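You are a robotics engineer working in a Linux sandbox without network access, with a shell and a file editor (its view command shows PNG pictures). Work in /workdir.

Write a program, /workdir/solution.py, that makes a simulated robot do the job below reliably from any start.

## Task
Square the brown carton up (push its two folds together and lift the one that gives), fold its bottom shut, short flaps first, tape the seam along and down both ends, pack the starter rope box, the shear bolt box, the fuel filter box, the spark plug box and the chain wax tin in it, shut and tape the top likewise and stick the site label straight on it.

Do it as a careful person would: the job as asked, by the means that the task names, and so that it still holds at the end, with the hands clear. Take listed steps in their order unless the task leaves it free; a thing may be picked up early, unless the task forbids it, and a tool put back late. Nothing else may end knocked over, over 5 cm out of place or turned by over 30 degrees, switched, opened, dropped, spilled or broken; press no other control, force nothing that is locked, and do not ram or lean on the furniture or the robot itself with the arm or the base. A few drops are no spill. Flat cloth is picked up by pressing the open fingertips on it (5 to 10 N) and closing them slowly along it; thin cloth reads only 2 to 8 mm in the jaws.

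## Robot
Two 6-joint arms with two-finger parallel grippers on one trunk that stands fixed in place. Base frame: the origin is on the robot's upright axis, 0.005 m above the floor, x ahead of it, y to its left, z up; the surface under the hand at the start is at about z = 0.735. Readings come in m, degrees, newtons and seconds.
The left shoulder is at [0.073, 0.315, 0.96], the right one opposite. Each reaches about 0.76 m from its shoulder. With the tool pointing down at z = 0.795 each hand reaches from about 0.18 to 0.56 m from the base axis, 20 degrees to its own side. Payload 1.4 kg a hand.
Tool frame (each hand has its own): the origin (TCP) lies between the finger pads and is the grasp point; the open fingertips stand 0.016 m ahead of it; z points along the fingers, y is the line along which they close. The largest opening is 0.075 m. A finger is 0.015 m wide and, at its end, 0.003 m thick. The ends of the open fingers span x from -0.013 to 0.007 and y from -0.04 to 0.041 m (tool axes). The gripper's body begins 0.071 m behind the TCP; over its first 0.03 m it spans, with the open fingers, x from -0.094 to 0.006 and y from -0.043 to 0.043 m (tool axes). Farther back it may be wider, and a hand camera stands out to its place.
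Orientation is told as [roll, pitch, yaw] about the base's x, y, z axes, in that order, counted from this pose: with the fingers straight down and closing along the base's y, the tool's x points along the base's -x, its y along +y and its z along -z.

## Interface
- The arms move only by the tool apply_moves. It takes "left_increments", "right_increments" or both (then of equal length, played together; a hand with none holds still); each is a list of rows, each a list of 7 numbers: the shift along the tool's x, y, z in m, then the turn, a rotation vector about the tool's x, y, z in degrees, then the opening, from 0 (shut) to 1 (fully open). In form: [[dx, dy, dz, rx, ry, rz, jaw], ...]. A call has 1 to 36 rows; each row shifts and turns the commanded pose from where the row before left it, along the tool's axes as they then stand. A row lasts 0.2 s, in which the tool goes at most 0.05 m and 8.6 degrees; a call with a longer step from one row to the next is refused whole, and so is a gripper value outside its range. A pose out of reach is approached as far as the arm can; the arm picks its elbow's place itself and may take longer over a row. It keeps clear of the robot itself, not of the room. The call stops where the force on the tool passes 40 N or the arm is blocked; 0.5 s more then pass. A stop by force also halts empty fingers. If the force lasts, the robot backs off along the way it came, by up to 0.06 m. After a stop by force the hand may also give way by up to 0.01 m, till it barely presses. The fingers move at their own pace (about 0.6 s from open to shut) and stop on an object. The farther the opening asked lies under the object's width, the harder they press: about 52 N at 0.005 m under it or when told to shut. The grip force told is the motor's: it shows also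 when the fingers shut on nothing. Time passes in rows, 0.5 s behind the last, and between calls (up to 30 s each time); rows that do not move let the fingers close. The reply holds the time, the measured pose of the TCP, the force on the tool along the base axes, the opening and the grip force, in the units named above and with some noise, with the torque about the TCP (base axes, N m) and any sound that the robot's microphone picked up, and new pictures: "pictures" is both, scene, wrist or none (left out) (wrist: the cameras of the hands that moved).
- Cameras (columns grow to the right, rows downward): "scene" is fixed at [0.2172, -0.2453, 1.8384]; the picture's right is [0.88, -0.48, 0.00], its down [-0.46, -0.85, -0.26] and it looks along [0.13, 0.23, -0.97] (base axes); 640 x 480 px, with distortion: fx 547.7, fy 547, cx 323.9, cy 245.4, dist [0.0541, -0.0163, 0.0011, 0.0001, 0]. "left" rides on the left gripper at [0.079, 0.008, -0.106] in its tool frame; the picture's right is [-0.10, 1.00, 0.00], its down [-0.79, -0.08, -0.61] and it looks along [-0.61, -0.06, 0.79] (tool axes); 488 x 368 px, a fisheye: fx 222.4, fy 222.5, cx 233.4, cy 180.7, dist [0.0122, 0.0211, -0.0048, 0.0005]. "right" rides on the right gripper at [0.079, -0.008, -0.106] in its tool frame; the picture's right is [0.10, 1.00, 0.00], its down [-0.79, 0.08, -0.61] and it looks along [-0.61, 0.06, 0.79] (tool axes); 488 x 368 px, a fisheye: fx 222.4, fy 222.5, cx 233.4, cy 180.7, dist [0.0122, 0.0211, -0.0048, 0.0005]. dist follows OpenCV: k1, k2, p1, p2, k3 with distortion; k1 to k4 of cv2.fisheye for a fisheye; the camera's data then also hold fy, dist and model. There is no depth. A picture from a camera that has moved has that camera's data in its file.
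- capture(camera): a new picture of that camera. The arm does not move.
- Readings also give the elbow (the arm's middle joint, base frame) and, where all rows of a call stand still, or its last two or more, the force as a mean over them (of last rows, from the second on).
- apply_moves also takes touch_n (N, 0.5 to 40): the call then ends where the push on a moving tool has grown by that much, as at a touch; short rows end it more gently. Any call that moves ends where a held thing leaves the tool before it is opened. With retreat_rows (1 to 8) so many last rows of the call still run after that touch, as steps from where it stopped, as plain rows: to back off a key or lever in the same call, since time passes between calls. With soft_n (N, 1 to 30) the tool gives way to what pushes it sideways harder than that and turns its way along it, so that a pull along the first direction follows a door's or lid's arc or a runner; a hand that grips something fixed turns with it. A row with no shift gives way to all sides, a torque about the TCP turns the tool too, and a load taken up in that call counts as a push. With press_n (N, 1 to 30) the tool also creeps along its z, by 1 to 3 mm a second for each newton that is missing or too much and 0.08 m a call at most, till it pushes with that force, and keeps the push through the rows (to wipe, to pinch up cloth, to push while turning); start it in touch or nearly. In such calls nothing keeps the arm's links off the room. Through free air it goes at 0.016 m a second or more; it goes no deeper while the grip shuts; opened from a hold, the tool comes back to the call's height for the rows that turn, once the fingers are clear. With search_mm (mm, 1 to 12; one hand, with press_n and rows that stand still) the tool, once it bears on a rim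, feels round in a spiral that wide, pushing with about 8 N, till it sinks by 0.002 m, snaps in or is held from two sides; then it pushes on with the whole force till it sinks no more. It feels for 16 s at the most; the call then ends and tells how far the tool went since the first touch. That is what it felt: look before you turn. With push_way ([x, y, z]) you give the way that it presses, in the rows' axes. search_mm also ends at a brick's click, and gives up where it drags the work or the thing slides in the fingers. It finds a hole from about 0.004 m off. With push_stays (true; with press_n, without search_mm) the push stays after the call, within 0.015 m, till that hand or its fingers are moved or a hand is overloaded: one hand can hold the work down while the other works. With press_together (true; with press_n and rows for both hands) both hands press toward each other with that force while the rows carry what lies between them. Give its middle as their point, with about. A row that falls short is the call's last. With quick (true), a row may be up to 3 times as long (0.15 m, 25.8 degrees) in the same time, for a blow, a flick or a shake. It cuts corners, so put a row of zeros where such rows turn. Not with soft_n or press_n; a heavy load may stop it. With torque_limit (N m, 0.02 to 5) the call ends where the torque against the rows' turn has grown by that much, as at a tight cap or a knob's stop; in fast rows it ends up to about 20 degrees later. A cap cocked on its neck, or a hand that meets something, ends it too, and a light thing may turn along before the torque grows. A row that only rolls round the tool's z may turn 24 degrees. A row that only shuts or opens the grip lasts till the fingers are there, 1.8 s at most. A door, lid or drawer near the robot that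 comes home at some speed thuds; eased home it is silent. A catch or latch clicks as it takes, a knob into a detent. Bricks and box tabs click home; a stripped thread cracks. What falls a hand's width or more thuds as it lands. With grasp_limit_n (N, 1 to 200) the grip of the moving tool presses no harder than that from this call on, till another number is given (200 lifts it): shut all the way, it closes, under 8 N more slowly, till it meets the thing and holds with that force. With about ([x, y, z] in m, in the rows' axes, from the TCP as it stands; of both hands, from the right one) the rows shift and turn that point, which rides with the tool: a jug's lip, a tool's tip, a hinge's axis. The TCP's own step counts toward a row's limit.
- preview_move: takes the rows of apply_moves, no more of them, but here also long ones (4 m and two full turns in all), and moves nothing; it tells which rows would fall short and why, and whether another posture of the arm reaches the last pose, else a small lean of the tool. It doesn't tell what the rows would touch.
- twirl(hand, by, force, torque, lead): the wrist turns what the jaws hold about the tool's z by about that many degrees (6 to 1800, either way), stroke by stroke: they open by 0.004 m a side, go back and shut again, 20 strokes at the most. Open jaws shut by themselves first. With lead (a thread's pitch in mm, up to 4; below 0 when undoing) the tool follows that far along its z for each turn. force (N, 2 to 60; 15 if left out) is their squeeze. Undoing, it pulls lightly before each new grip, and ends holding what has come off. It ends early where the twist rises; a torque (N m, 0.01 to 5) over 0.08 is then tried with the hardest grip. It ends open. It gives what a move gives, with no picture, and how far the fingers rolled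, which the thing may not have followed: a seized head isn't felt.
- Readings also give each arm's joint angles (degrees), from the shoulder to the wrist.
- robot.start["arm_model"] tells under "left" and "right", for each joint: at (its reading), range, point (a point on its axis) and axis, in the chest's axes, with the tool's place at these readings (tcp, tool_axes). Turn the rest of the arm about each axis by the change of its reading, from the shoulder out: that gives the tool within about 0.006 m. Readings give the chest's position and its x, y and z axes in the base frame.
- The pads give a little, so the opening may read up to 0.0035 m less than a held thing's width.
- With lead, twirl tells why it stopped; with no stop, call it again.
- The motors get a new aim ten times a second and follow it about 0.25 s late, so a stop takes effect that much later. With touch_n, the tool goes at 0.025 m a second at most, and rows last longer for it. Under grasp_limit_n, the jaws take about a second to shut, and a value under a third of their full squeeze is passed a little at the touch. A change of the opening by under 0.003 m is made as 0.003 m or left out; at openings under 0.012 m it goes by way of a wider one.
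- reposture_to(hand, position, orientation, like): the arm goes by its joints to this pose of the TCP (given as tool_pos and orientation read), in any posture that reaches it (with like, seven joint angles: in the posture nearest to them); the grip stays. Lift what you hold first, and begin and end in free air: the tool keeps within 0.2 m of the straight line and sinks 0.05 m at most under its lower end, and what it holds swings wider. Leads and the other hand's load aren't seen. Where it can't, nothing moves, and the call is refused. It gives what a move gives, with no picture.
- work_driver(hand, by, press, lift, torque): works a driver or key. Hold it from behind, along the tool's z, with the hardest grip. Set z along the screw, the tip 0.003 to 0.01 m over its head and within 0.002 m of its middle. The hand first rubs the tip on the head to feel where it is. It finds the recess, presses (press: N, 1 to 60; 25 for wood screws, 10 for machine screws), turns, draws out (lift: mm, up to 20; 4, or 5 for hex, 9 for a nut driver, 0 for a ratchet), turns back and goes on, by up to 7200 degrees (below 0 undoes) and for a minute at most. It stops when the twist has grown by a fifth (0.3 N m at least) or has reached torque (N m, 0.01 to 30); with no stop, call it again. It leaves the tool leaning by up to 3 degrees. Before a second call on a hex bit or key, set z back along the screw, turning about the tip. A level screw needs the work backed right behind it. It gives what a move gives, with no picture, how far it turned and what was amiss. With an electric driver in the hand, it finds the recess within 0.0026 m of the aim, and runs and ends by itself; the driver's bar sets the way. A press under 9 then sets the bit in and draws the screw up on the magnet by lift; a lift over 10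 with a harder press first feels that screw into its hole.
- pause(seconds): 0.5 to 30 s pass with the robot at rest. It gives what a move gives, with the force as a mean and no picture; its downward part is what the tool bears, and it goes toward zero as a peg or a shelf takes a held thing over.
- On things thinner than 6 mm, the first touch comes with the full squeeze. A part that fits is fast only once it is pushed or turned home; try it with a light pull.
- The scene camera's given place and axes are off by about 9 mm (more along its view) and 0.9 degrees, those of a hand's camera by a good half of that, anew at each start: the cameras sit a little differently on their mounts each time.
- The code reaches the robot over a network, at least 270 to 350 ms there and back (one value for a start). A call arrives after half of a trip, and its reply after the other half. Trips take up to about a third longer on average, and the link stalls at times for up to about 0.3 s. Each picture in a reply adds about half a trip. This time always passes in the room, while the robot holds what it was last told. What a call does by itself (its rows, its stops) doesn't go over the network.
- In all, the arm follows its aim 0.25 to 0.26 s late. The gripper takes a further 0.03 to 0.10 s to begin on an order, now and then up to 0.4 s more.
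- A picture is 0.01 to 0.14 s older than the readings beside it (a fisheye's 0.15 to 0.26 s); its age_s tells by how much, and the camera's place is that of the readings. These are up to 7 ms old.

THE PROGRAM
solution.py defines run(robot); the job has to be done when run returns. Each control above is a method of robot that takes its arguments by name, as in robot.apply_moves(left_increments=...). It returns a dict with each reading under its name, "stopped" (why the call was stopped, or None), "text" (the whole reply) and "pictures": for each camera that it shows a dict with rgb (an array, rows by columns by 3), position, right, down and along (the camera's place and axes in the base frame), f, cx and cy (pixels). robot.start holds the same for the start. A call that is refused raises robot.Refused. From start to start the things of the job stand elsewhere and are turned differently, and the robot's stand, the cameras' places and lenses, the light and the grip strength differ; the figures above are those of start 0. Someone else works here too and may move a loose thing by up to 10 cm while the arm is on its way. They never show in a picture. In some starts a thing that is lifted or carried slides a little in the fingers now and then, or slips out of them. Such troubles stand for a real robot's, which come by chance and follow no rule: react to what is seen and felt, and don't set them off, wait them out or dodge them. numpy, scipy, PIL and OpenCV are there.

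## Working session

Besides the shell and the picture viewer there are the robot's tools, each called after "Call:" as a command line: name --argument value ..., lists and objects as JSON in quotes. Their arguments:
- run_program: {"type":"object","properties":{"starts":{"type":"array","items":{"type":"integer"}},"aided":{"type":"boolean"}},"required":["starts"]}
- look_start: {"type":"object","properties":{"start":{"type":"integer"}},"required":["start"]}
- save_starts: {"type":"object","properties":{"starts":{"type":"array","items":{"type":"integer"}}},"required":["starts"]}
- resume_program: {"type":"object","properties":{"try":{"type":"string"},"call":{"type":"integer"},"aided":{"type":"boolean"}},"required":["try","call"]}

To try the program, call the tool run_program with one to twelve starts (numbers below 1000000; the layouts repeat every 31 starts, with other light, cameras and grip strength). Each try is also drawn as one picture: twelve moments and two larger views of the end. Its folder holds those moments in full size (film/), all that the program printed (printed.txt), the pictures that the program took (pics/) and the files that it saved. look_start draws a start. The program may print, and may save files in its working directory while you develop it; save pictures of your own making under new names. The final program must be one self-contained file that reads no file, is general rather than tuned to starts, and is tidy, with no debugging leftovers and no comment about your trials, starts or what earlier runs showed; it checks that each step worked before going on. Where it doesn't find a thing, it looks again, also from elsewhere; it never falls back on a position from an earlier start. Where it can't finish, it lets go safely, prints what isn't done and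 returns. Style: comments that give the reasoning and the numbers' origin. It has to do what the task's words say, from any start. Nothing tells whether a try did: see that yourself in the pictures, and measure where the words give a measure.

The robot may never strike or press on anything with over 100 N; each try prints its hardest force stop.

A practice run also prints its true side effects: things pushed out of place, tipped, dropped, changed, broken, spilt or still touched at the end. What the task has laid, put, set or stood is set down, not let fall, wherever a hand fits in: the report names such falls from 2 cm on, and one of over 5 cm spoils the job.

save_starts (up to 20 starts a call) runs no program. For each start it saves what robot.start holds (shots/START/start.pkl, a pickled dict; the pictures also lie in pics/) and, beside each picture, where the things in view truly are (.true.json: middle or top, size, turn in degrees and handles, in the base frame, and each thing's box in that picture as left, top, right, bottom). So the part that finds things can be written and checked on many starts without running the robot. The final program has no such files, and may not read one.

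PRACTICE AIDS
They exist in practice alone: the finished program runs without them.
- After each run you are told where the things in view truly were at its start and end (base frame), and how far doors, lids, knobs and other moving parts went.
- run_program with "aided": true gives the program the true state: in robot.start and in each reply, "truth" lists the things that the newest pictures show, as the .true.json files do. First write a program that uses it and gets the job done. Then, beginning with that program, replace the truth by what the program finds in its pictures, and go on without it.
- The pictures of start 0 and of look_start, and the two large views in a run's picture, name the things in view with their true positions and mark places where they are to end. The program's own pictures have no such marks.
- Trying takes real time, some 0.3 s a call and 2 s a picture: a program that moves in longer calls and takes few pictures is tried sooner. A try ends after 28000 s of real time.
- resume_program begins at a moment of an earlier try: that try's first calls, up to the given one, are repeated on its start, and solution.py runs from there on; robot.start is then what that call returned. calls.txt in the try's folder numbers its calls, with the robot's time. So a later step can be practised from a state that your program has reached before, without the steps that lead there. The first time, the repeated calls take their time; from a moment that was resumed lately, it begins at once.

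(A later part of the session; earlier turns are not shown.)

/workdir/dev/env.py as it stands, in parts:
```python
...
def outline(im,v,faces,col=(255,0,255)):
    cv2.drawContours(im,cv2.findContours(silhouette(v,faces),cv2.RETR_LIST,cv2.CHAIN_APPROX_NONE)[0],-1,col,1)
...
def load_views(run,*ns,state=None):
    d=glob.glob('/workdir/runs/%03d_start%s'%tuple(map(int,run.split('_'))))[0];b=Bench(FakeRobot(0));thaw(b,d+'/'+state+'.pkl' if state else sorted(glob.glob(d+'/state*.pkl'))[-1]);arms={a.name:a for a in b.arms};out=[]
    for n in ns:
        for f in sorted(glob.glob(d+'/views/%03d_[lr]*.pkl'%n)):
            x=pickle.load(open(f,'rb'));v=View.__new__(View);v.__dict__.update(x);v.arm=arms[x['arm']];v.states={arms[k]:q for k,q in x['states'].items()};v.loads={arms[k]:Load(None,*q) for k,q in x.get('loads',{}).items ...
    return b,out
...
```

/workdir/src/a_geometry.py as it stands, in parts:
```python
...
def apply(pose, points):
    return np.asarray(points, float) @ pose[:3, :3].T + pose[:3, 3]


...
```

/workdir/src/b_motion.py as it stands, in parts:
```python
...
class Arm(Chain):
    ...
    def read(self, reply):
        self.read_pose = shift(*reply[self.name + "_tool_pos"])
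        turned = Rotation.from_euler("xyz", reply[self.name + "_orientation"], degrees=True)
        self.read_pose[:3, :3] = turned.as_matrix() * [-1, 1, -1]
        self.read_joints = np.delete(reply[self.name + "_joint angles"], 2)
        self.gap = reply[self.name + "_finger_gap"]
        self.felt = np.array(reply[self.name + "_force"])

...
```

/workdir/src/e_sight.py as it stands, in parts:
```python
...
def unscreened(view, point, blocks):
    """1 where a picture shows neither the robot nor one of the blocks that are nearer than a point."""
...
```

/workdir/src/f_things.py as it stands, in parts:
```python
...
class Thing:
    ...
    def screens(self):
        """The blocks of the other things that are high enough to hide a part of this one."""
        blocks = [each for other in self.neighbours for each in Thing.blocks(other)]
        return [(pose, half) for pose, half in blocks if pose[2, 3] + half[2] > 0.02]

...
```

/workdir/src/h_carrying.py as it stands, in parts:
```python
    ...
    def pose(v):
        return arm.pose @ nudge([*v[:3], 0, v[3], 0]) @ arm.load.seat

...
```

```bash
cd /workdir && cat > /tmp/t2.py <<'E'
exec(open('/workdir/dev/env.py').read())
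ims=[]
for run,n,st,t in [('141_92',143,5,'gun'),('141_88',357,17,'label')]:
    b,V=load_views(run,n,state='state%02d'%st);v=V[0];t=getattr(b,t)
    im=np.ascontiguousarray(v.rgb[...,::-1]);outline(im,v,apply(t.pose,t.faces),(0,255,0))
    m=unscreened(v,t.pose[:3,3],t.screens());im[m==0]=im[m==0]//2+np.uint8([70,0,0]);ims.append(im[::-1,::-1])
for n in (72,):
    b,V=load_views('141_99',n,state='state02');ims+=[V[1].rgb[::-1,::-1,::-1]]
F=[cv2.resize(cv2.imread(f),(488,368)) for f in sorted(glob.glob('/workdir/runs/141_start99/film/*'))[5:8]]
cv2.imwrite('/workdir/v/a.png',np.vstack([np.hstack(ims),np.hstack(F)]))
E
python3 /tmp/t2.py; ls runs/141_start99/film; cat src/j_spots.py
```

```text
00_0s.png
01_19s.png
02_41s.png
03_79s.png
04_100s.png
05_123s.png
06_170s.png
07_205s.png
08_291s.png
09_346s.png
10_455s.png
11_490s.png


# ---------------------------------------------------------------- moving the carton

# Each piece of work wants the carton at a spot of its own: with its long side pointing away from
# the robot, or across. A need is an arm's choice of paths for that work, in the carton's frame.
LENGTHWISE, CROSSWISE = 0, -90
Need = namedtuple("Need", "arm options load", defaults=(Load(),))
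ENOUGH = 0.008
MOVE_COST = 0.01  # so much more room is worth moving the carton for


def turned_to(pose, yaw, period=180):
    """Of the poses that differ by half turns, or by quarter turns, the one nearest to a yaw."""
    return pose @ turn(Z, period * round((yaw - yaw_of(pose)) / period))


def ahead(pose):
    return turned_to(pose, 0, 90)


def options_at(spot, need):
    return [(cost, carried(spot, path)) for cost, path in need.options]


def room_at(spot, needs, blocks):
    spare = AMPLE
    for need in needs:
        if spare > 0:
            spare = min(spare, best_room(need.arm, options_at(spot, need), blocks, need.load))
    return spare


def with_later(spare, spot, later, blocks):
    """Needs that could be met elsewhere count only once there is enough room for the others."""
    return min(spare, max(room_at(spot, later, blocks), 0) + ENOUGH) if spare > ENOUGH else spare


def make_way(bench, keep_out, spot=np.eye(4), needs=(), things=None):
    """Put aside the loose things that lie in some blocks or leave no room for some needs."""
    staying = bench.fixtures()
    swept = [each for need in needs for each in swept_by(
        need.arm, best_path(need.arm, options_at(spot, need), staying, need.load) or [], need.load)]
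    least = min(room_at(spot, needs, staying), ENOUGH)
    for thing in bench.loose if things is None else things:
        if thing.pose is None:
            continue
        if (distance_to(keep_out, balls_on(thing.blocks())) < ENOUGH
                or room_at(spot, needs, staying + thing.blocks()) < least):
            LOG('  park', thing.name)
            persist(put, bench, thing, parking_places(bench, thing, keep_out + swept))
        staying += thing.blocks()


def hull(carton, pose, margin):
    at, half = block(*carton.boxes[0], pose)
    return at, half + margin


def standing_room(bench, carton, poses, keep_free=(), overhang=0.02):
    """The room round the carton at each of some poses; it may overhang the table by a little."""
    around = moved(np.array(poses), balls_on([block(*carton.boxes[0])]))
    return np.minimum(distance_to([*bench.fixtures(), *keep_free], around) - 0.005,
                      bench.on_table(around).min(1) + overhang)


def spots_for(bench, carton, yaw, keep_free=()):
    """Where the carton can stand. A spot costs more the farther off and the tighter it is, and for
    each loose thing that lies there."""
    spots = np.array([placed(x, y, 0, yaw + turned) for x in np.arange(0.28, 0.57, 0.02)
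                      for y in np.arange(-0.3, 0.31, 0.025) for turned in range(-36, 37, 6)])
    spare = standing_room(bench, carton, spots, keep_free)
    spots, spare = spots[spare > 0.005], spare[spare > 0.005]
    costs = (np.maximum(AMPLE - spare, 0) + norm((spots - carton.pose)[:, :3, 3]) / 60
             + np.abs(wrap(yaw_of(spots) - yaw)) / 3e4)
    for thing in bench.loose:
        if thing.pose is not None:
            costs += (0.004 if thing is bench.gun else 0.002) * (distance_to([hull(carton, np.eye(4), 0.05)],
                                          moved(inv(spots), balls_on(thing.blocks()))) < 0)
    return list(zip(costs, spots))


def pinch_flap(bench, arm, path, grip):
    """Go to a path's second aim and shut the jaws on a flap there. Returns the rest of the path."""
    bench.move({arm: path[:2]}, speed=0.08)
    DBG('astride')
    bench.shut(arm, grip)
    DBG('pinched')
    if not 0.001 < arm.gap < path[1].gap - 0.025:
        bench.move({arm: [path[1]] * 3 + path[:1]}, speed=0.08)
        raise Failed("the fingers missed the flap")
    return path[2:]


def rolling(carton, goal, angles, shares):
    """The carton's frames as it is tipped over its far lower edge and drawn part way to a goal."""
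    start = ahead(carton.pose)
    far = apply(inv(start) @ carton.pose, carton.faces)[..., 0].max()
    edges = start @ shift(far), goal @ shift(-carton.body[2, 3])
    return np.array([between(*edges, share) @ turn(Y, angle) @ shift(-far) for angle, share in zip(angles, shares)])


def raising_paths(carton, goal, arm):
    """A hand pinches the lying carton's upper flap and swings it up. It cannot come in level, so
    its jaws grip lightly, and close as the flap turns in line with them. Until then it presses the
    lower edge on the table, or the carton would whip round and out of the jaws."""
    rim = shift(-HEIGHT / 2 - FLAP, -SHORT / 2 * cos(carton.corner), 2 * carton.body[2, 3] - CARD / 2)
    angles = np.array([0, 0, 0, 0, 10, 20, 32, 45, 57, 68, 79, 90, 90, 90, 90, 90, 90])
    gaps = np.array([1, 1, *[0] * 11, 1, 1, 1, 1])
    for dip, in_line in ((20, 20), (32, 20), (44, 20), (55, 32)):
        askew = dip * np.maximum(1 - angles / in_line, 0)
        across = 0.026 * sin(askew) / cos(askew)  # how much of the opening the flap takes up
        rolled = rolling(carton, goal, angles, np.interp(angles, [in_line, 75], [0, 1])) @ rim
        presses = rolled[:, :3, :3] @ [2, 0, -2.3] * ((angles > 0) & (angles <= in_line))[:, None]
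        rolled[0] = rolled[0] @ shift(-0.04)
        rolled[2:-5, 2, 3] += 0.004
        rolled[-1, 2, 3] += 0.055
        frames = rolled @ turn(Y, askew - 90) @ np.array([shift(width / 2) for width in across])
        for pitch, along in itertools.product((25, 40, 10, 50), (0, 0.035, -0.035)):
            yield (dip - 20) / 4000 + abs(pitch - 25) / 1e4 + abs(along) / 20, list(map(
                Aim, frames @ hand([0, along, -0.026], -90 * arm.side, pitch), gaps * (across + 0.037), presses))


def pinching_needs(bench, carton, frame):
    """How either hand begins to raise the lying carton, told in some frame."""
    return [Need(arm, [(cost, carried(inv(frame), path[:7]))
                       for cost, path in raising_paths(carton, ahead(carton.pose), arm)]) for arm in bench.arms]


def astride(hinge, arm, place, push, pitch, lean, gap):
    """Open jaws that push inward and down with the outer pad; the fingers' shells would slip."""
    return touching(hinge, place * [1, arm.side, 1], turn(X, -arm.side * lean) @ hand(0 * Z, 0, pitch),
                    [0.006, arm.side * gap / 2, TIP], [0, -arm.side * push[0], -push[1]], gap)


def clasping_paths(frames, arm, width=SHORT):
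    """Both hands hold the carton between their outer pads, just under its upper edges, and take the
    point between them through some frames. Under a squeeze of 9 N the soft wrists would buckle."""
    # How far the pads are out and up from where they hold, and the squeeze.
    closing = [(0.012, 0.06, 0), (0.012, 0, 0), (0, 0, 0)]
    stages = [*((frames[0], *stage) for stage in closing), *((frame, 0, 0, 5) for frame in frames),
              *((frames[-1], *stage) for stage in closing[::-1])]
    for pitch, lean in itertools.product((15, 28, 3, 40), (48, 57)):
        yield abs(pitch - 15) / 1e4 + (lean - 48) / 3000, [
            astride(frame, arm, np.array([0, width / 2 + CARD + out, up]), (squeeze, -0.1 * squeeze), pitch, lean, OPENING)
            for frame, out, up, squeeze in stages]


def tipping_paths(carton, goal, arm):
    """Lifted by its near upper corner, the standing carton swings under that by its own weight.
    It is then let down over the edge that is lowest."""
    corner = np.array([-LONG / 2 - CARD + 0.022, 0, carton.top[2, 3] + CARD - 0.022])
    start, edge = ahead(carton.pose) @ shift(*corner), goal @ shift(-carton.body[2, 3])
    return clasping_paths([start, start, *(
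        edge @ shift(*apply(turn(Y, angle), corner - (LONG / 2 + CARD) * X) + lift * Z)
        for angle, lift in ((54, 0.004), (63, 0.002), (72, 0), (81, 0), (90, -0.002), (90, -0.002)))], arm)


def tipping_needs(bench, carton, goal=None):
    """What each hand has to do to tip the carton, about where it is or toward a goal."""
    paths_for = tipping_paths if carton.stands else raising_paths
    return [Need(arm, list(paths_for(carton, ahead(carton.pose if goal is None else goal), arm)))
            for arm in bench.arms]


def tip_over(bench, yaw, later=()):
    """Roll the carton a quarter turn away from the robot: both hands lay it down, one raises it."""
    carton, blocks = bench.carton, bench.fixtures()
    tipped = carton.tipped(ahead(carton.pose))
    raising = tipping_needs(bench, tipped.at(np.eye(4)))

    def needs_for(spot, arms):
        return [need for need in tipping_needs(bench, carton, spot) if need.arm in arms]

    def room_for(plan):
        spare = room_at(np.eye(4), needs_for(*plan), blocks)
        if spare > 0 and carton.stands:
            return min(spare, max(room_at(plan[0], [need], blocks) for need in raising))
        return with_later(spare, plan[0], later, blocks)

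    teams = [(0, bench.arms)] if carton.stands else [
        (AMPLE - choice.score, [arm]) for arm, options, _ in pinching_needs(bench, carton, np.eye(4))
        for choice in [rate(options, lambda path: room(arm, path, blocks))] if choice.option]
    spots = [(cost + abs(change[5]) / 1e4, spot) for cost, spot in spots_for(bench, tipped, yaw)
             for change in [change_of(ahead(carton.pose), ahead(spot))] if norm(change[:2]) < 0.16 and abs(change[5]) < 25]
    plans = [(cost + extra, (spot, arms)) for cost, spot in spots for extra, arms in teams]
    plan = rate(plans, room_for).option
    if not plan and not carton.stands:
        make_raisable(bench)
    spot, arms = needed(plan, "tip the carton")
    LOG('  tip', spot[:2, 3], int(yaw_of(spot)), [arm.name for arm in arms], room_for((spot, arms)))
    make_way(bench, [hull(carton, carton.pose, 0), hull(tipped, spot, 0.025)], needs=needs_for(spot, arms))
    paths = bench.reach_for_carton(lambda arm: needs_for(spot, [arm])[0].options, "tip the carton", arms)
    if not carton.stands:
        paths = {arm: pinch_flap(bench, arm, path, 10) for arm, path in paths.items()}
    try:
        bench.move(paths, speed=0.07)
    except Failed as trouble:
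        print(f"While tipping the carton, {trouble}.")
        recover(bench)
    if not bench.carton_became(carton.tipped(ahead(spot))):
        raise Failed("the carton did not tip over")


def way_to(bench, goal):
    """Poses that lead the standing carton to a goal, if need be in a bow round what is fixed."""
    carton, shares = bench.carton, np.linspace(0, 1, 9)
    straight = [between(carton.pose, goal, share) for share in shares]
    ways = [(np.hypot(x, y) / 20, [shift(x * sin(180 * share), y * sin(180 * share)) @ pose
                                   for share, pose in zip(shares, straight)])
            for x, y in itertools.product((0, -0.025, 0.025, -0.05, 0.05), repeat=2)]
    return rate(ways, lambda way: standing_room(bench, carton, way[1:], overhang=0.07).min() + 0.005).option


def turning_paths(tops, sides):
    """A hand pinches an upright long flap and takes the carton's top through some poses."""
    for side, along, back, pitch in itertools.product(sides, (0, 0.03, -0.03), (0, 180), (25, 10, 40)):
        grasp = hand([along, side * (SHORT + CARD) / 2, 0.04], back, pitch)
        first, last = tops[0] @ grasp, tops[-1] @ grasp
        yield abs(along) / 20 + abs(pitch - 25) / 1e4, [
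            Aim(shift(z=0.09) @ first, 0.04), Aim(first, 0.04),
            *(Aim(shift(z=0.004) @ top @ grasp, 0) for top in tops),
            Aim(last, 0), *[Aim(last, 0.04)] * 3, Aim(shift(z=0.08) @ last, 0.04)]


def drag_toward(bench, goal, sides):
    """Take the standing carton by a long flap, as far toward a goal as one grasp will go."""
    carton = bench.carton
    ways = list(filter(None, (way_to(bench, goal @ turn(Z, half)) for half in (0, 180))))

    def best(blocks):
        options = [(cost + abs(change_of(way[0], way[-1])[5]) / 1e4 + extra, (arm, path, way[:count]))
                   for way in ways for count, extra in ((9, 0), (7, 0.01), (5, 0.011), (3, 0.02))
                   for cost, path in turning_paths([pose @ shift(z=carton.top[2, 3])
                                                    for pose in [carton.pose, *way[1:count]]], sides)
                   for arm in bench.free_arms()]
        return choose(options, lambda option: room(*option[:2], blocks), "turn the carton")

    arm, path, way = best(bench.fixtures())
    ways = [way]
    make_way(bench, [hull(carton, pose, 0.01) for pose in way[1:]] + [hull(carton, goal, 0.02)])
    (arm, path), = bench.reach_for(carton, lambda: dict([best(bench.obstacles(carton))[:2]])).items()
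    rest = pinch_flap(bench, arm, path, 30)
    try:
        bench.move({arm: rest}, speed=0.08)
    finally:
        carton.pose = upright(arm.pose @ inv(path[1].pose) @ carton.pose)
    bench.find(carton, bench.look())


def carrying_paths(carton, poses, arm):
    """By its upper edges, however it rests; an open tube may lean to one side."""
    tube = np.allclose(carton.tilt, turn(X, 90))
    middle = shift(0, -tube * SHORT / 2 * cos(carton.corner),
                   carton.top[2, 3] - 0.014 if carton.stands else 2 * carton.body[2, 3] - 0.018)
    return clasping_paths([ahead(pose) @ middle for pose in poses], arm, LONG if tube else SHORT)


def lift_to(bench, goal):
    """With no upright long flap to take it by, both hands carry the carton."""
    carton = bench.carton
    way = needed(way_to(bench, turned_to(goal, yaw_of(carton.pose))), "carry the carton")
    make_way(bench, [hull(carton, pose, 0.015) for pose in way[1:]])
    bench.move(bench.reach_for_carton(lambda arm: carrying_paths(carton, [carton.pose, *way[1:]], arm),
                                      "carry the carton"), speed=0.06)
    carton.pose = way[-1]
    bench.find(carton, bench.look())


def make_raisable(bench):
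    """Carry the lying carton to where a hand gets at its upper flap."""
    carton, blocks = bench.carton, bench.fixtures()
    pinches = pinching_needs(bench, carton, carton.pose)

    def room_for(pose):
        spare = min(best_room(arm, carrying_paths(carton, [pose], arm), blocks) for arm in bench.arms)
        return min(spare, max(room_at(pose, [need], blocks) for need in pinches)) if spare > 0 else spare

    spots = spots_for(bench, carton, yaw_of(carton.pose) - yaw_of(ahead(carton.pose)))
    lift_to(bench, choose(spots, room_for, "raise the carton"))


def bring(bench, yaw, needs, later=(), keep_free=(), at_cost=1.0):
    """Get the standing carton to a spot that suits some needs, and if it can later ones too.
    It takes up blocks that are to be kept free only at some cost."""
    carton, blocks = bench.carton, bench.fixtures()

    def room_for(spot):
        return with_later(room_at(spot, needs, blocks), spot, later, blocks)

    for moves in range(6):
        here = turned_to(carton.pose, yaw)
        spots = [(cost + extra + MOVE_COST * (1 + moves / 2), spot) for extra, free in ((0, keep_free), (at_cost, ()))
                 for cost, spot in spots_for(bench, carton, yaw, free)]
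        if abs(wrap(yaw_of(here) - yaw)) < 42:
            spots += [(extra, here) for extra, free in ((0, keep_free), (at_cost, ()))
                      if standing_room(bench, carton, [here], free)[0] > -0.005]
        spot = choose(spots, room_for, "work at the carton")
        LOG('  spot', spot[:2, 3], int(yaw_of(spot)), room_for(spot), 'here' if spot is here else '')
        if spot is here:
            return make_way(bench, [], here, needs)
        for thing in filter(None, [arm.load.thing for arm in bench.arms]):
            put(bench, thing, parking_places(bench, thing, [hull(carton, spot, 0.03)]))
        sides = [side for side in (1, -1) if carton.flaps[1 + side] < 25]
        if sides:
            drag_toward(bench, spot, sides)
        else:
            lift_to(bench, spot)
    raise Failed("the carton does not get to where the hands can work at it")
```

View /workdir/v/a.png

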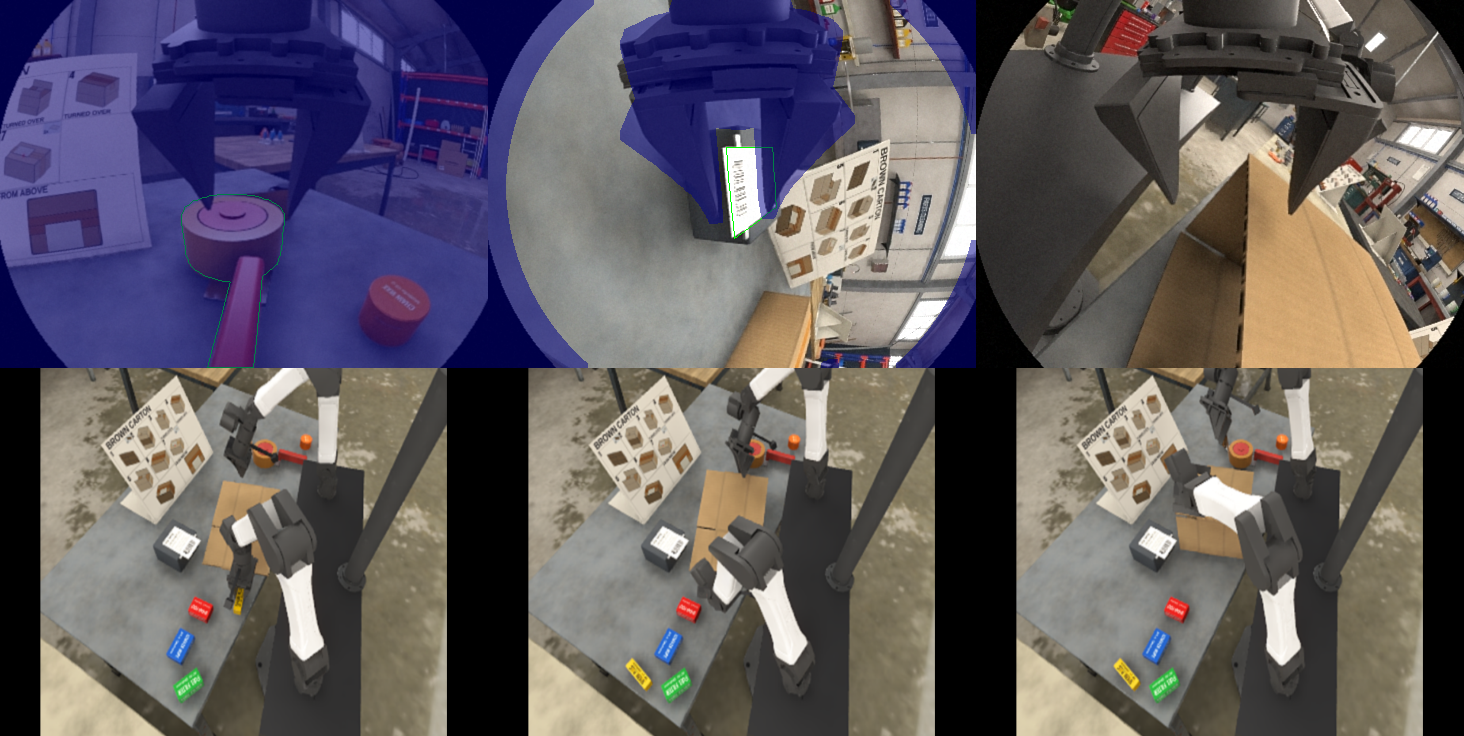

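```bash
cd /workdir && wc -l src/* && cat src/e_sight.py src/f_things.py
```

```text
   170 src/a_geometry.py
   220 src/b_motion.py
   173 src/c_cameras.py
   177 src/d_shapes.py
   202 src/e_sight.py
   242 src/f_things.py
   316 src/g_bench.py
   200 src/h_carrying.py
   172 src/i_squaring.py
   309 src/j_spots.py
    99 src/k_flaps.py
   161 src/l_taping.py
    68 src/m_packing.py
   125 src/n_label.py
    68 src/z_run.py
  2702 total


# ---------------------------------------------------------------- finding things in pictures

# Colours with the table taken as neutral grey of brightness 1: the hue and how far it may be off,
# the least and greatest saturation, and the least brightness.
COLOURS = {"card": (31, 7, 0.25, 0.6, 0.35), "roll": (24, 14, 0.45, 1, 0.45),
           "blue": (220, 20, 0.22, 1, 0.6), "red": (0, 11, 0.28, 1, 0.5),
           "green": (124, 30, 0.22, 1, 0.4), "yellow": (47, 8, 0.36, 1, 0.6),
           "orange": (20, 7, 0.36, 1, 0.6), "handle": (0, 15, 0.22, 1, 0.45),
           "white": (0, 360, -1, 0.16, 1.3), "table": (0, 360, -1, 0.09, 0.62)}


def ramp(value, width):
    return np.clip(value / width, -1, 1)


def sample(image, pixels):
    """An image's values at pixels of any shape; zero outside."""
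    grid = np.float32(pixels).reshape(len(pixels), -1, 2)
    values = cv2.remap(image, grid, None, cv2.INTER_LINEAR)
    return values.reshape(pixels.shape[:-1] + image.shape[2:])


def rims(faces, count=6):
    """Points round each face, close enough together for a fisheye's bent lines."""
    shares = (np.arange(count) / count)[:, None]
    points = faces[:, :, None] + (np.roll(faces, -1, 1) - faces)[:, :, None] * shares
    return points.reshape(len(faces), 4 * count, 3)


def silhouette(view, faces):
    mask = np.zeros(view.rgb.shape[:2], np.uint8)
    points = apply(view.inverse, rims(faces))
    for outline in view.pixels(points[points[..., 2].max(1) > 0]):
        cv2.fillPoly(mask, [np.int32(outline * 16)], 1, shift=4)
    return mask


def unhidden(view):
    """1 where a picture shows the room, 0 where it shows the robot, a load or the lens's rim."""
    rows, columns = view.rgb.shape[:2]
    hidden = np.uint8(norm(np.dstack(np.meshgrid(range(columns), range(rows))) - view.centre)
                      > 1.08 * view.focal[0])
    for arm, (_, gap) in view.states.items():
        frames = arm.links(view.joints(arm))
        wedge = np.array([[a[i - 1], a[i], b[i], b[i - 1]] for a, b in zip(FINGER, FINGER[1:])
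                          for i in range(4)]) + gap / 2 * Y
        hidden |= silhouette(view, apply(frames[-1], np.vstack([wedge, wedge * [1, -1, 1], PALM])))
        balls = moved(view.inverse, body_balls(frames))
        for ball in balls[(balls[:, 3] > 0.01) & (balls[:, 2] > balls[:, 3])]:
            size = view.focal[0] * np.arcsin(ball[3] / norm(ball[:3]))
            cv2.circle(hidden, np.int32(view.pixels(ball[:3])).tolist(), int(size), 1, -1)
    for arm, load in view.loads.items():
        for pose, half in load.blocks:
            hidden |= silhouette(view, apply(arm.links(view.joints(arm))[-1] @ pose, CUBE * half))
    return 1 - cv2.dilate(hidden, np.ones((9, 9)))


def balance(views):
    """Learn the table's colour in one camera: the bluish grey among all that is seen at its height."""
    ground = np.mgrid[0.3:0.62:0.01, -0.45:0.45:0.01, 0:1].reshape(3, -1).T
    shown = np.vstack([sample(view.rgb * unhidden(view)[..., None], view.project(ground))
                       for view in views]).astype(float)
    shown = shown[shown.min(1) > 50]
    warmth = (shown[:, 0] - shown[:, 2]) / shown.sum(1)
    low, high = np.percentile(warmth, [8, 40])
    return np.median(shown[(warmth > low) & (warmth < high)], axis=0)


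def prepare(view):
    if not view.maps:
        view.maps["hsv"] = cv2.cvtColor(np.float32(view.rgb / view.arm.grey), cv2.COLOR_RGB2HSV)
        view.maps["hsv"][view.rgb.min(-1) > 225, 1] = 0  # overexposed, it has lost the light's tint
        view.maps["unhidden"] = unhidden(view)


def evidence(view, colour):
    """For each pixel: 1 if it has the colour, -1 if not, 0 if that can't be told."""
    prepare(view)
    if colour == "gun":
        return np.maximum(evidence(view, "handle"), evidence(view, "roll"))
    if colour not in view.maps:
        hue, saturation, value = np.moveaxis(view.maps["hsv"], -1, 0)
        middle, off, least, most, bright = COLOURS[colour]
        found = np.min([ramp(off - np.abs(wrap(hue - middle)), 3), ramp(value - bright, 0.15),
                        ramp(saturation - least, 0.1)], axis=0)
        pale = ramp(most + 0.04 * (most == 1) - saturation, 0.04)
        # What is too deep a brown for card may be tape on it as well as the roll beside it.
        found = np.minimum(found, np.maximum(pale, 0) if colour == "card" else pale)
        # Closing wipes out print and slits.
        found = cv2.morphologyEx(np.float32(found), cv2.MORPH_CLOSE, np.ones((5, 5)))
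        view.maps[colour] = found * view.maps["unhidden"]
    return view.maps[colour]


def coloured(views, colour, faces, but=CUBE[:0]):
    """Whether some faces show a colour, from -1 to 1, where some others would not cover them."""
    said = np.concatenate([evidence(view, colour)[silhouette(view, faces) > silhouette(view, but)]
                           for view in views])
    return said.sum() / (np.abs(said).sum() + 30)


CELL = 0.005
GROUND = np.dstack(np.mgrid[0.05:0.95:CELL, -0.85:0.85:CELL])


def from_above(views, colour, height):
    """What the views say of a colour on a level plane; only what lies in it shows alike in all."""
    plane = np.dstack([GROUND, np.full(GROUND.shape[:2], height)])
    said = np.array([sample(evidence(view, colour), view.project(plane))
                     / norm(plane - view.pose[:3, 3]) ** 2 for view in views])
    return np.float32(said.sum(0) / (np.abs(said).sum(0) + 0.3))


def likely_places(plan, faces, yaws):
    """(score, x, y, yaw) for each yaw, best first: where the faces, seen from above, lie on the
    colour and have none of it round them."""
    reach = int(norm(faces[..., :2]).max() / CELL) + 4
    places = []
    for yaw in yaws:
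        inside = np.zeros((2 * reach + 1,) * 2, np.float32)
        for face in apply(turn(Z, yaw), faces):
            cv2.fillPoly(inside, [np.int32((face[:, 1::-1] / CELL + reach) * 16)], 1, shift=4)
        around = cv2.dilate(inside, np.ones((7, 7))) - inside
        score = cv2.filter2D(plan, -1, inside / inside.sum() - around / around.sum(),
                             borderType=cv2.BORDER_CONSTANT) / 2
        places.append((score.max(), *GROUND.reshape(-1, 2)[score.argmax()], yaw))
    return sorted(places, reverse=True)


def outline_misses(view, colour, faces, reach, in_sight):
    """Along a model's outline: which of its rim points show, their outward normals and lengths in
    the picture, and how far out (in pixels; nan if nowhere near) the colour ends there."""
    ends = view.project(rims(faces, 12))
    middles = ends[:, 1::2].reshape(-1, 2)
    along = (np.roll(ends[:, ::2], -1, 1) - ends[:, ::2]).reshape(-1, 2)
    normals = unit(along[:, ::-1] * [1, -1])
    mask = np.float32(cv2.morphologyEx(silhouette(view, faces), cv2.MORPH_CLOSE, np.ones((9, 9))))
    sides = sample(mask, middles - 1.5 * normals) - sample(mask, middles + 1.5 * normals)
    shows = np.flatnonzero((np.abs(sides) > 0.6) & (sample(in_sight, middles) > 0))
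    if not len(shows):
        return shows, np.zeros((0, 2)), np.zeros(0), np.zeros(0)
    normals = normals[shows] * np.sign(sides[shows, None])
    steps = np.arange(-reach - 3, reach + 3.1, 0.5)
    profile = sample(evidence(view, colour), middles[shows, None] + steps[:, None] * normals[:, None])
    runs = cv2.blur(profile, (5, 1))
    inner, outer = runs[:, 3:-9], -runs[:, 9:-3]
    edge = (inner + outer) * (np.minimum(inner, outer) > 0.25)
    best = (edge * (1 - 0.25 * (steps[6:-6] / max(reach, 8)) ** 2)).argmax(1)
    misses = np.where(edge.max(1) > 0, steps[6:-6][best], np.nan)
    return shows, normals, np.minimum(norm(along[shows]), 25), misses


Fit = namedtuple("Fit", "values match shown doubt")
# How far from the outline, in pixels, the edges are sought in each round of a fit.
FROM_AFAR = (30, 25, 20, 14, 10, 7, 5, 4, 3, 3)


def unscreened(view, point, blocks):
    """1 where a picture shows neither the robot nor one of the blocks that are nearer than a point."""
    prepare(view)
    mask, eye = view.maps["unhidden"], view.pose[:3, 3]
    for pose, half in blocks:
        if norm(pose[:3, 3] - eye) < norm(point - eye):
            mask = mask & ~silhouette(view, apply(pose, CUBE * half))
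    return mask


def fit(views, model, values, doubt, reaches=FROM_AFAR[3:], screens=()):
    """Adjust a model's values until its outlines lie on the colours' edges in all the views.

    model(values) gives {colour: faces}. match is the share of the outline that lies within two
    pixels of an edge, shown the outline's length in pixels, doubt what is left of the first doubt.
    """
    first, doubt = np.array(values, float), np.array(doubt, float)
    values = first.copy()
    middle = np.vstack(list(model(values).values())).mean((0, 1))
    sights = [unscreened(view, middle, screens) for view in views]
    for reach in reaches:
        parts = model(values)
        varied = [model(values + change) for change in np.diag(doubt * 1e-3)]
        normal, slope = np.eye(len(values)), (first - values) / doubt
        matched = shown = 0.0
        for colour, faces in parts.items():
            points = np.array([rims(each[colour], 12)[:, 1::2].reshape(-1, 3)
                               for each in [parts] + varied])
            for view, in_sight in zip(views, sights):
                shows, normals, lengths, misses = outline_misses(view, colour, faces, max(reach, 6), in_sight)
                pixels = view.project(points[:, shows])
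                effect = ((pixels[1:] - pixels[0]) * normals).sum(-1) / 1e-3
                # About every 20 pixels of outline count as one measurement good to a pixel; close
                # by, where a pixel is under 1.5 mm, that is the unit instead.
                size = np.maximum(0.0015 * view.focal[0] / norm(points[0, shows] - view.pose[:3, 3]), 1)
                lengths = lengths / size
                weights = np.nan_to_num(lengths / 20 / (size ** 2 + (2.5 * misses / reach) ** 2))
                normal += effect * weights @ effect.T
                slope += effect @ (weights * np.nan_to_num(misses))
                matched += lengths[np.abs(misses) <= 2 * size].sum()
                shown += lengths.sum()
        values += np.linalg.solve(normal, slope) * doubt
    return Fit(values, matched / max(shown, 1), shown, np.sqrt(np.diag(inv(normal))) * doubt)


# ---------------------------------------------------------------- the things on the table

class Thing:
    """A rigid thing that lies on the table: how it looks, the room it takes, and where it is."""

    def __init__(self, name, colour, faces, boxes, yaws, height=0.0, weight=0.0, centre=(0, 0, 0)):
        self.name, self.colour, self.faces, self.boxes = name, colour, faces, boxes
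        self.yaws = yaws  # the ways it may lie
        self.height = height  # of its frame over the table
        self.weight, self.centre = weight, centre
        self.pose = None  # while it is not found yet, in a hand or packed
        self.home = None  # where it was first taken from
        self.arm = None  # the one on its side of the table
        self.neighbours = []

    def blocks(self):
        return [] if self.pose is None else [block(*box, self.pose) for box in self.boxes]

    def blocks_at_home(self):
        return [] if self.home is None else [block(*box, self.home) for box in self.boxes]

    def screens(self):
        """The blocks of the other things that are high enough to hide a part of this one."""
        blocks = [each for other in self.neighbours for each in Thing.blocks(other)]
        return [(pose, half) for pose, half in blocks if pose[2, 3] + half[2] > 0.02]

    def facing(self, tool):
        return self.pose

    def as_load(self, tool, pose=None):
        """What a tool will carry that grasps the thing where it lies, or holds it at a pose."""
        seat = inv(tool) @ (self.facing(tool) if pose is None else pose)
        blocks = [block(*box, seat) for box in self.boxes]
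        return Load(self, self.weight, apply(seat, self.centre), seat, blocks, balls_on(blocks))

    def fit_at(self, views, x, y, yaw):
        def model(v):
            return {self.colour: apply(placed(v[0], v[1], self.height, v[2]), self.faces)}
        return fit(views, model, [x, y, yaw], [0.02, 0.02, 12 if len(self.yaws) > 1 else 1e-3],
                   screens=self.screens())

    def take(self, values):
        self.pose = placed(*values[:2], self.height, values[2])

    def accept(self, found):
        """Take a fit's values if it is good; less will do if it only confirms what was believed."""
        stayed = self.pose is not None and norm(found.values[:2] - self.pose[:2, 3]) < 0.012
        good = found.match > (0.4 if stayed else 0.55) and found.shown > 100
        if good:
            self.take(found.values)
        return good

    def refit(self, views):
        """Correct the pose by views in which the thing should be about where it was."""
        return self.accept(self.fit_at(views, *self.pose[:2, 3], yaw_of(self.pose)))

    def fits_on(self, views, free):
        level = self.height + self.faces[..., 2].mean()
        plan = np.where(free, from_above(views, self.colour, level), -1)
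        return [self.fit_at(views, x, y, yaw)
                for score, x, y, yaw in likely_places(plan, self.faces, self.yaws)[:6] if score > 0.15]

    def best_fit(self, views, free):
        """Look for the thing where it was and on all the free cells of the ground plan."""
        fits = self.fits_on(views, free)
        if self.pose is not None:
            fits.append(self.fit_at(views, *self.pose[:2, 3], yaw_of(self.pose)))
        fits = [found for found in fits if free[norm(GROUND - found.values[:2]) < 0.03].any()]
        return max(fits, key=lambda found: found.match, default=Fit(np.zeros(3), 0, 0, None))


class Gun(Thing):
    width, grip = 0.022, 200  # of its handle; as hard as the jaws can
    pitches = 34, 28, 20, 10, 0

    def __init__(self):
        super().__init__("tape gun", "gun", np.vstack([GUN_HANDLE, GUN_ROLL]), GUN_BOXES,
                         range(-110, 71, 10), GUN_HALF, 4.3, (0.015, -0.005, 0))

    @staticmethod
    def grasp(pitch=34):
        """Across the handle, just behind the roll. More pitch would put the camera on the handle."""
        return hand([-0.04 - 0.0012 * max(25 - pitch, 0), HANDLE_Y, -0.015], 0, pitch)

    def grasps(self):
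        for pitch in self.pitches:
            yield (34 - pitch) / 3000, [Aim(shift(z=height) @ self.pose @ self.grasp(pitch), 0.05)
                                        for height in (0.08, 0)]

    def drawing_paths(self):
        """Taken nearer to the handle's end, it cannot be lifted but drawn along the table."""
        inward = unit((self.arm.shoulder - self.pose)[:3, 3] * [1, 1, 0])
        for back, pitch, far, way in itertools.product((0.08, 0.11, 0.14), (25, 34, 44), (0.07, 0.04), (0, -40, 40)):
            grasp = self.pose @ hand([-back, HANDLE_Y, -0.01], 0, pitch)
            drawn = shift(*far * apply(turn(Z, way), inward)) @ grasp
            yield (back - far) / 20 + abs(way) / 2e4, [
                Aim(shift(z=0.06) @ grasp, 0.05), Aim(grasp, 0.05), *[Aim(grasp, 0)] * 4, Aim(drawn, 0),
                *[Aim(drawn, 0.05)] * 3, Aim(shift(z=0.06) @ drawn, 0.05)]


class Good(Thing):
    """One of the things to pack; its frame is in the middle of its foot."""

    grip = 12  # newtons; a light box is spoilt by a hard grip
    pitches = -2, -5, 1, 5, 12, -12, 24, 36, 48

    def __init__(self, name, colour, size):
        self.size = length, width, height = size
        self.width, self.round = width, length == width
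        box = (-length / 2, length / 2, -width / 2, width / 2, 0, height)
        outline = circle(0, 0, length / 2) if self.round else rectangle(*box[:4])
        super().__init__(name, colour, prism(outline, 0, height), [box],
                         [0] if self.round else range(0, 180, 30), 0.0, 0.7, height / 2 * Z)

    def facing(self, tool):
        """Of its poses that look alike, the one whose y is nearest to the tool's."""
        off = wrap(yaw_of(tool @ turn(Z, 90)) - 90 - yaw_of(self.pose))
        return self.pose @ turn(Z, off if self.round else 180 * (abs(off) > 90))

    def grasp(self, pitch=-3, lean=0):
        """Across its width, half way down. Held off its middle, it would swivel between the pads."""
        return hand([0.012 * sin(pitch), 0, self.size[2] / 2 + 0.002], 0, pitch, lean)

    def grasps(self):
        outward = np.degrees(np.arctan2(*(self.pose - self.arm.shoulder)[1::-1, 3]))
        yaws = outward + np.arange(-75, 76, 25) if self.round else yaw_of(self.pose) + np.array([0, 180])
        gap = min(self.width + 0.022, OPENING)
        for yaw, pitch, lean in itertools.product(yaws, self.pitches, (0, -8, 8, -16, 16)):
            rise = gap / 2 * abs(sin(lean))  # of one open finger, while the other sinks as much
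            pose = placed(*self.pose[:2, 3], -rise, yaw) @ self.grasp(pitch, lean)
            if 4 * rise < self.size[2] + 0.004:
                yield (abs(pitch) / 6000 + abs(lean) / 2000 + abs(wrap(yaw - outward)) / 1e5,
                       [Aim(shift(z=height) @ pose, gap) for height in (0.06, 0.03, 0)])

    def drawing_paths(self):
        """Two slanting fingers reach 12 mm down behind its far edge and draw it along."""
        for yaw, pitch, far, aside in itertools.product(range(0, 360, 30 if self.round else 90),
                                                        (30, 40, 46, 51, 56), (0.08, 0.05), (0, 0.25, -0.25)):
            deep, wide = np.roll(self.size[:2], yaw // 90)
            yield pitch / 1e4 + (0.08 - far) / 10 + abs(aside) / 100, [
                touching(self.pose @ turn(Z, yaw), [deep / 2 + out - way, aside * way, self.size[2] + up],
                         hand(0 * Z, 0, pitch), [0.006, 0, TIP - 0.012 / cos(pitch)], gap=wide / 2)
                for out, up, way in ((0.008, 0.05, 0), (0.008, 0, 0), (0, 0, far / 2), (0, 0, far), (0.008, 0.05, far))]


class Carton(Thing):
    """The carton, with its frame on the table under its middle. It changes shape: corner is the
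    angle between its walls, flaps how far each is folded in, and tilt how it rests."""

    name, colour, yaws, height, pose = "carton", "card", range(-135, -40, 5), 0.0, None

    def __init__(self):
        self.corner, self.flaps, self.tilt = 2.0, np.zeros(8), turn(X, 90)
        self.taped = False  # whether the flaps at +z are

    def at(self, pose):
        """A likeness of the carton at another pose."""
        other = copy.copy(self)
        other.pose, other.flaps = pose, self.flaps.copy()
        return other

    def become(self, other):
        vars(self).update(vars(other))

    def shut(self):
        """Its likeness with the upper flaps taped down."""
        other = self.at(self.pose)
        other.corner, other.flaps[:4], other.taped = 90.0, 90, True
        return other

    def tipped(self, goal):
        """Its likeness after a quarter turn away from the robot. When it then stands, its ends are
        renamed so that +z is up."""
        other = self.at(goal)
        other.tilt = (turn(Y, 90) @ inv(ahead(self.pose)) @ self.pose @ self.tilt).round()
        if other.tilt[2, 2] < 0:
            other.tilt, other.flaps = other.tilt @ turn(Y, 180), np.roll(self.flaps, 4)
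            other.corner, other.taped = 180 - self.corner, False
        if other.tilt[2, 2] > 0:
            other.pose, other.tilt = goal @ other.tilt, np.eye(4)
        other.yaws = yaw_of(other.pose) + np.arange(-40, 41, 8)
        return other

    @property
    def stands(self):
        return self.tilt[2, 2] > 0.5

    def holds(self, pose):
        return (np.abs(inv(self.pose) @ pose)[:2, 3] < [LONG / 2, SHORT / 2]).all()

    def shape(self, corner, flaps):
        faces = apply(self.tilt, carton_faces(corner, flaps))
        return faces - faces[..., 2].min() * Z

    @property
    def faces(self):
        return self.shape(self.corner, self.flaps)

    @property
    def boxes(self):
        return [np.c_[self.faces.min((0, 1)), self.faces.max((0, 1))].ravel()]

    @property
    def body(self):
        """The frame in its middle."""
        return resting(self.pose, self.tilt, carton_faces(self.corner, self.flaps))

    @property
    def top(self):
        """The frame between the hinges of the standing carton's upper long flaps."""
        return self.body @ shift(z=HEIGHT / 2)

    def blocks(self):
        if self.pose is None:
            return []
        return [block(-length / 2, length / 2, -CARD, 0, 0, depth, self.body @ pose)
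                for pose, length, depth in carton_panels(self.corner, self.flaps)]

    def fit_at(self, views, x, y, yaw):
        def model(v):
            return {"card": apply(placed(v[0], v[1], 0, v[2]),
                                  self.shape(v[3], np.r_[v[4:], self.flaps[4:]]))}
        return fit(views, model, [x, y, yaw, self.corner, *self.flaps[:4]],
                   [0.03, 0.03, 10, 10 if self.flaps.max() < 80 else 0.5, *np.where(self.taped, 0.01, 2 + self.flaps[:4] / 10)], FROM_AFAR,
                   self.screens())

    def take(self, values):
        super().take(values)
        self.corner, self.flaps[:4] = values[3] if values[3] > AJAR else 2.0, values[4:]
        self.yaws = values[2] + np.arange(-80, 81, 8)

    def fits_on(self, views, free):
        """Until it is tipped up, it may have opened by any angle."""
        believed, fits = self.corner, []
        opening = self.pose is not None and np.allclose(self.tilt, turn(X, 90))
        for self.corner in (2, 25, 55, 85) if opening else [believed]:
            fits += super().fits_on(views, free)
            fits += [self.fit_at(views, *self.pose[:2, 3], yaw_of(self.pose))] if opening else []
        self.corner = believed
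        return fits
```

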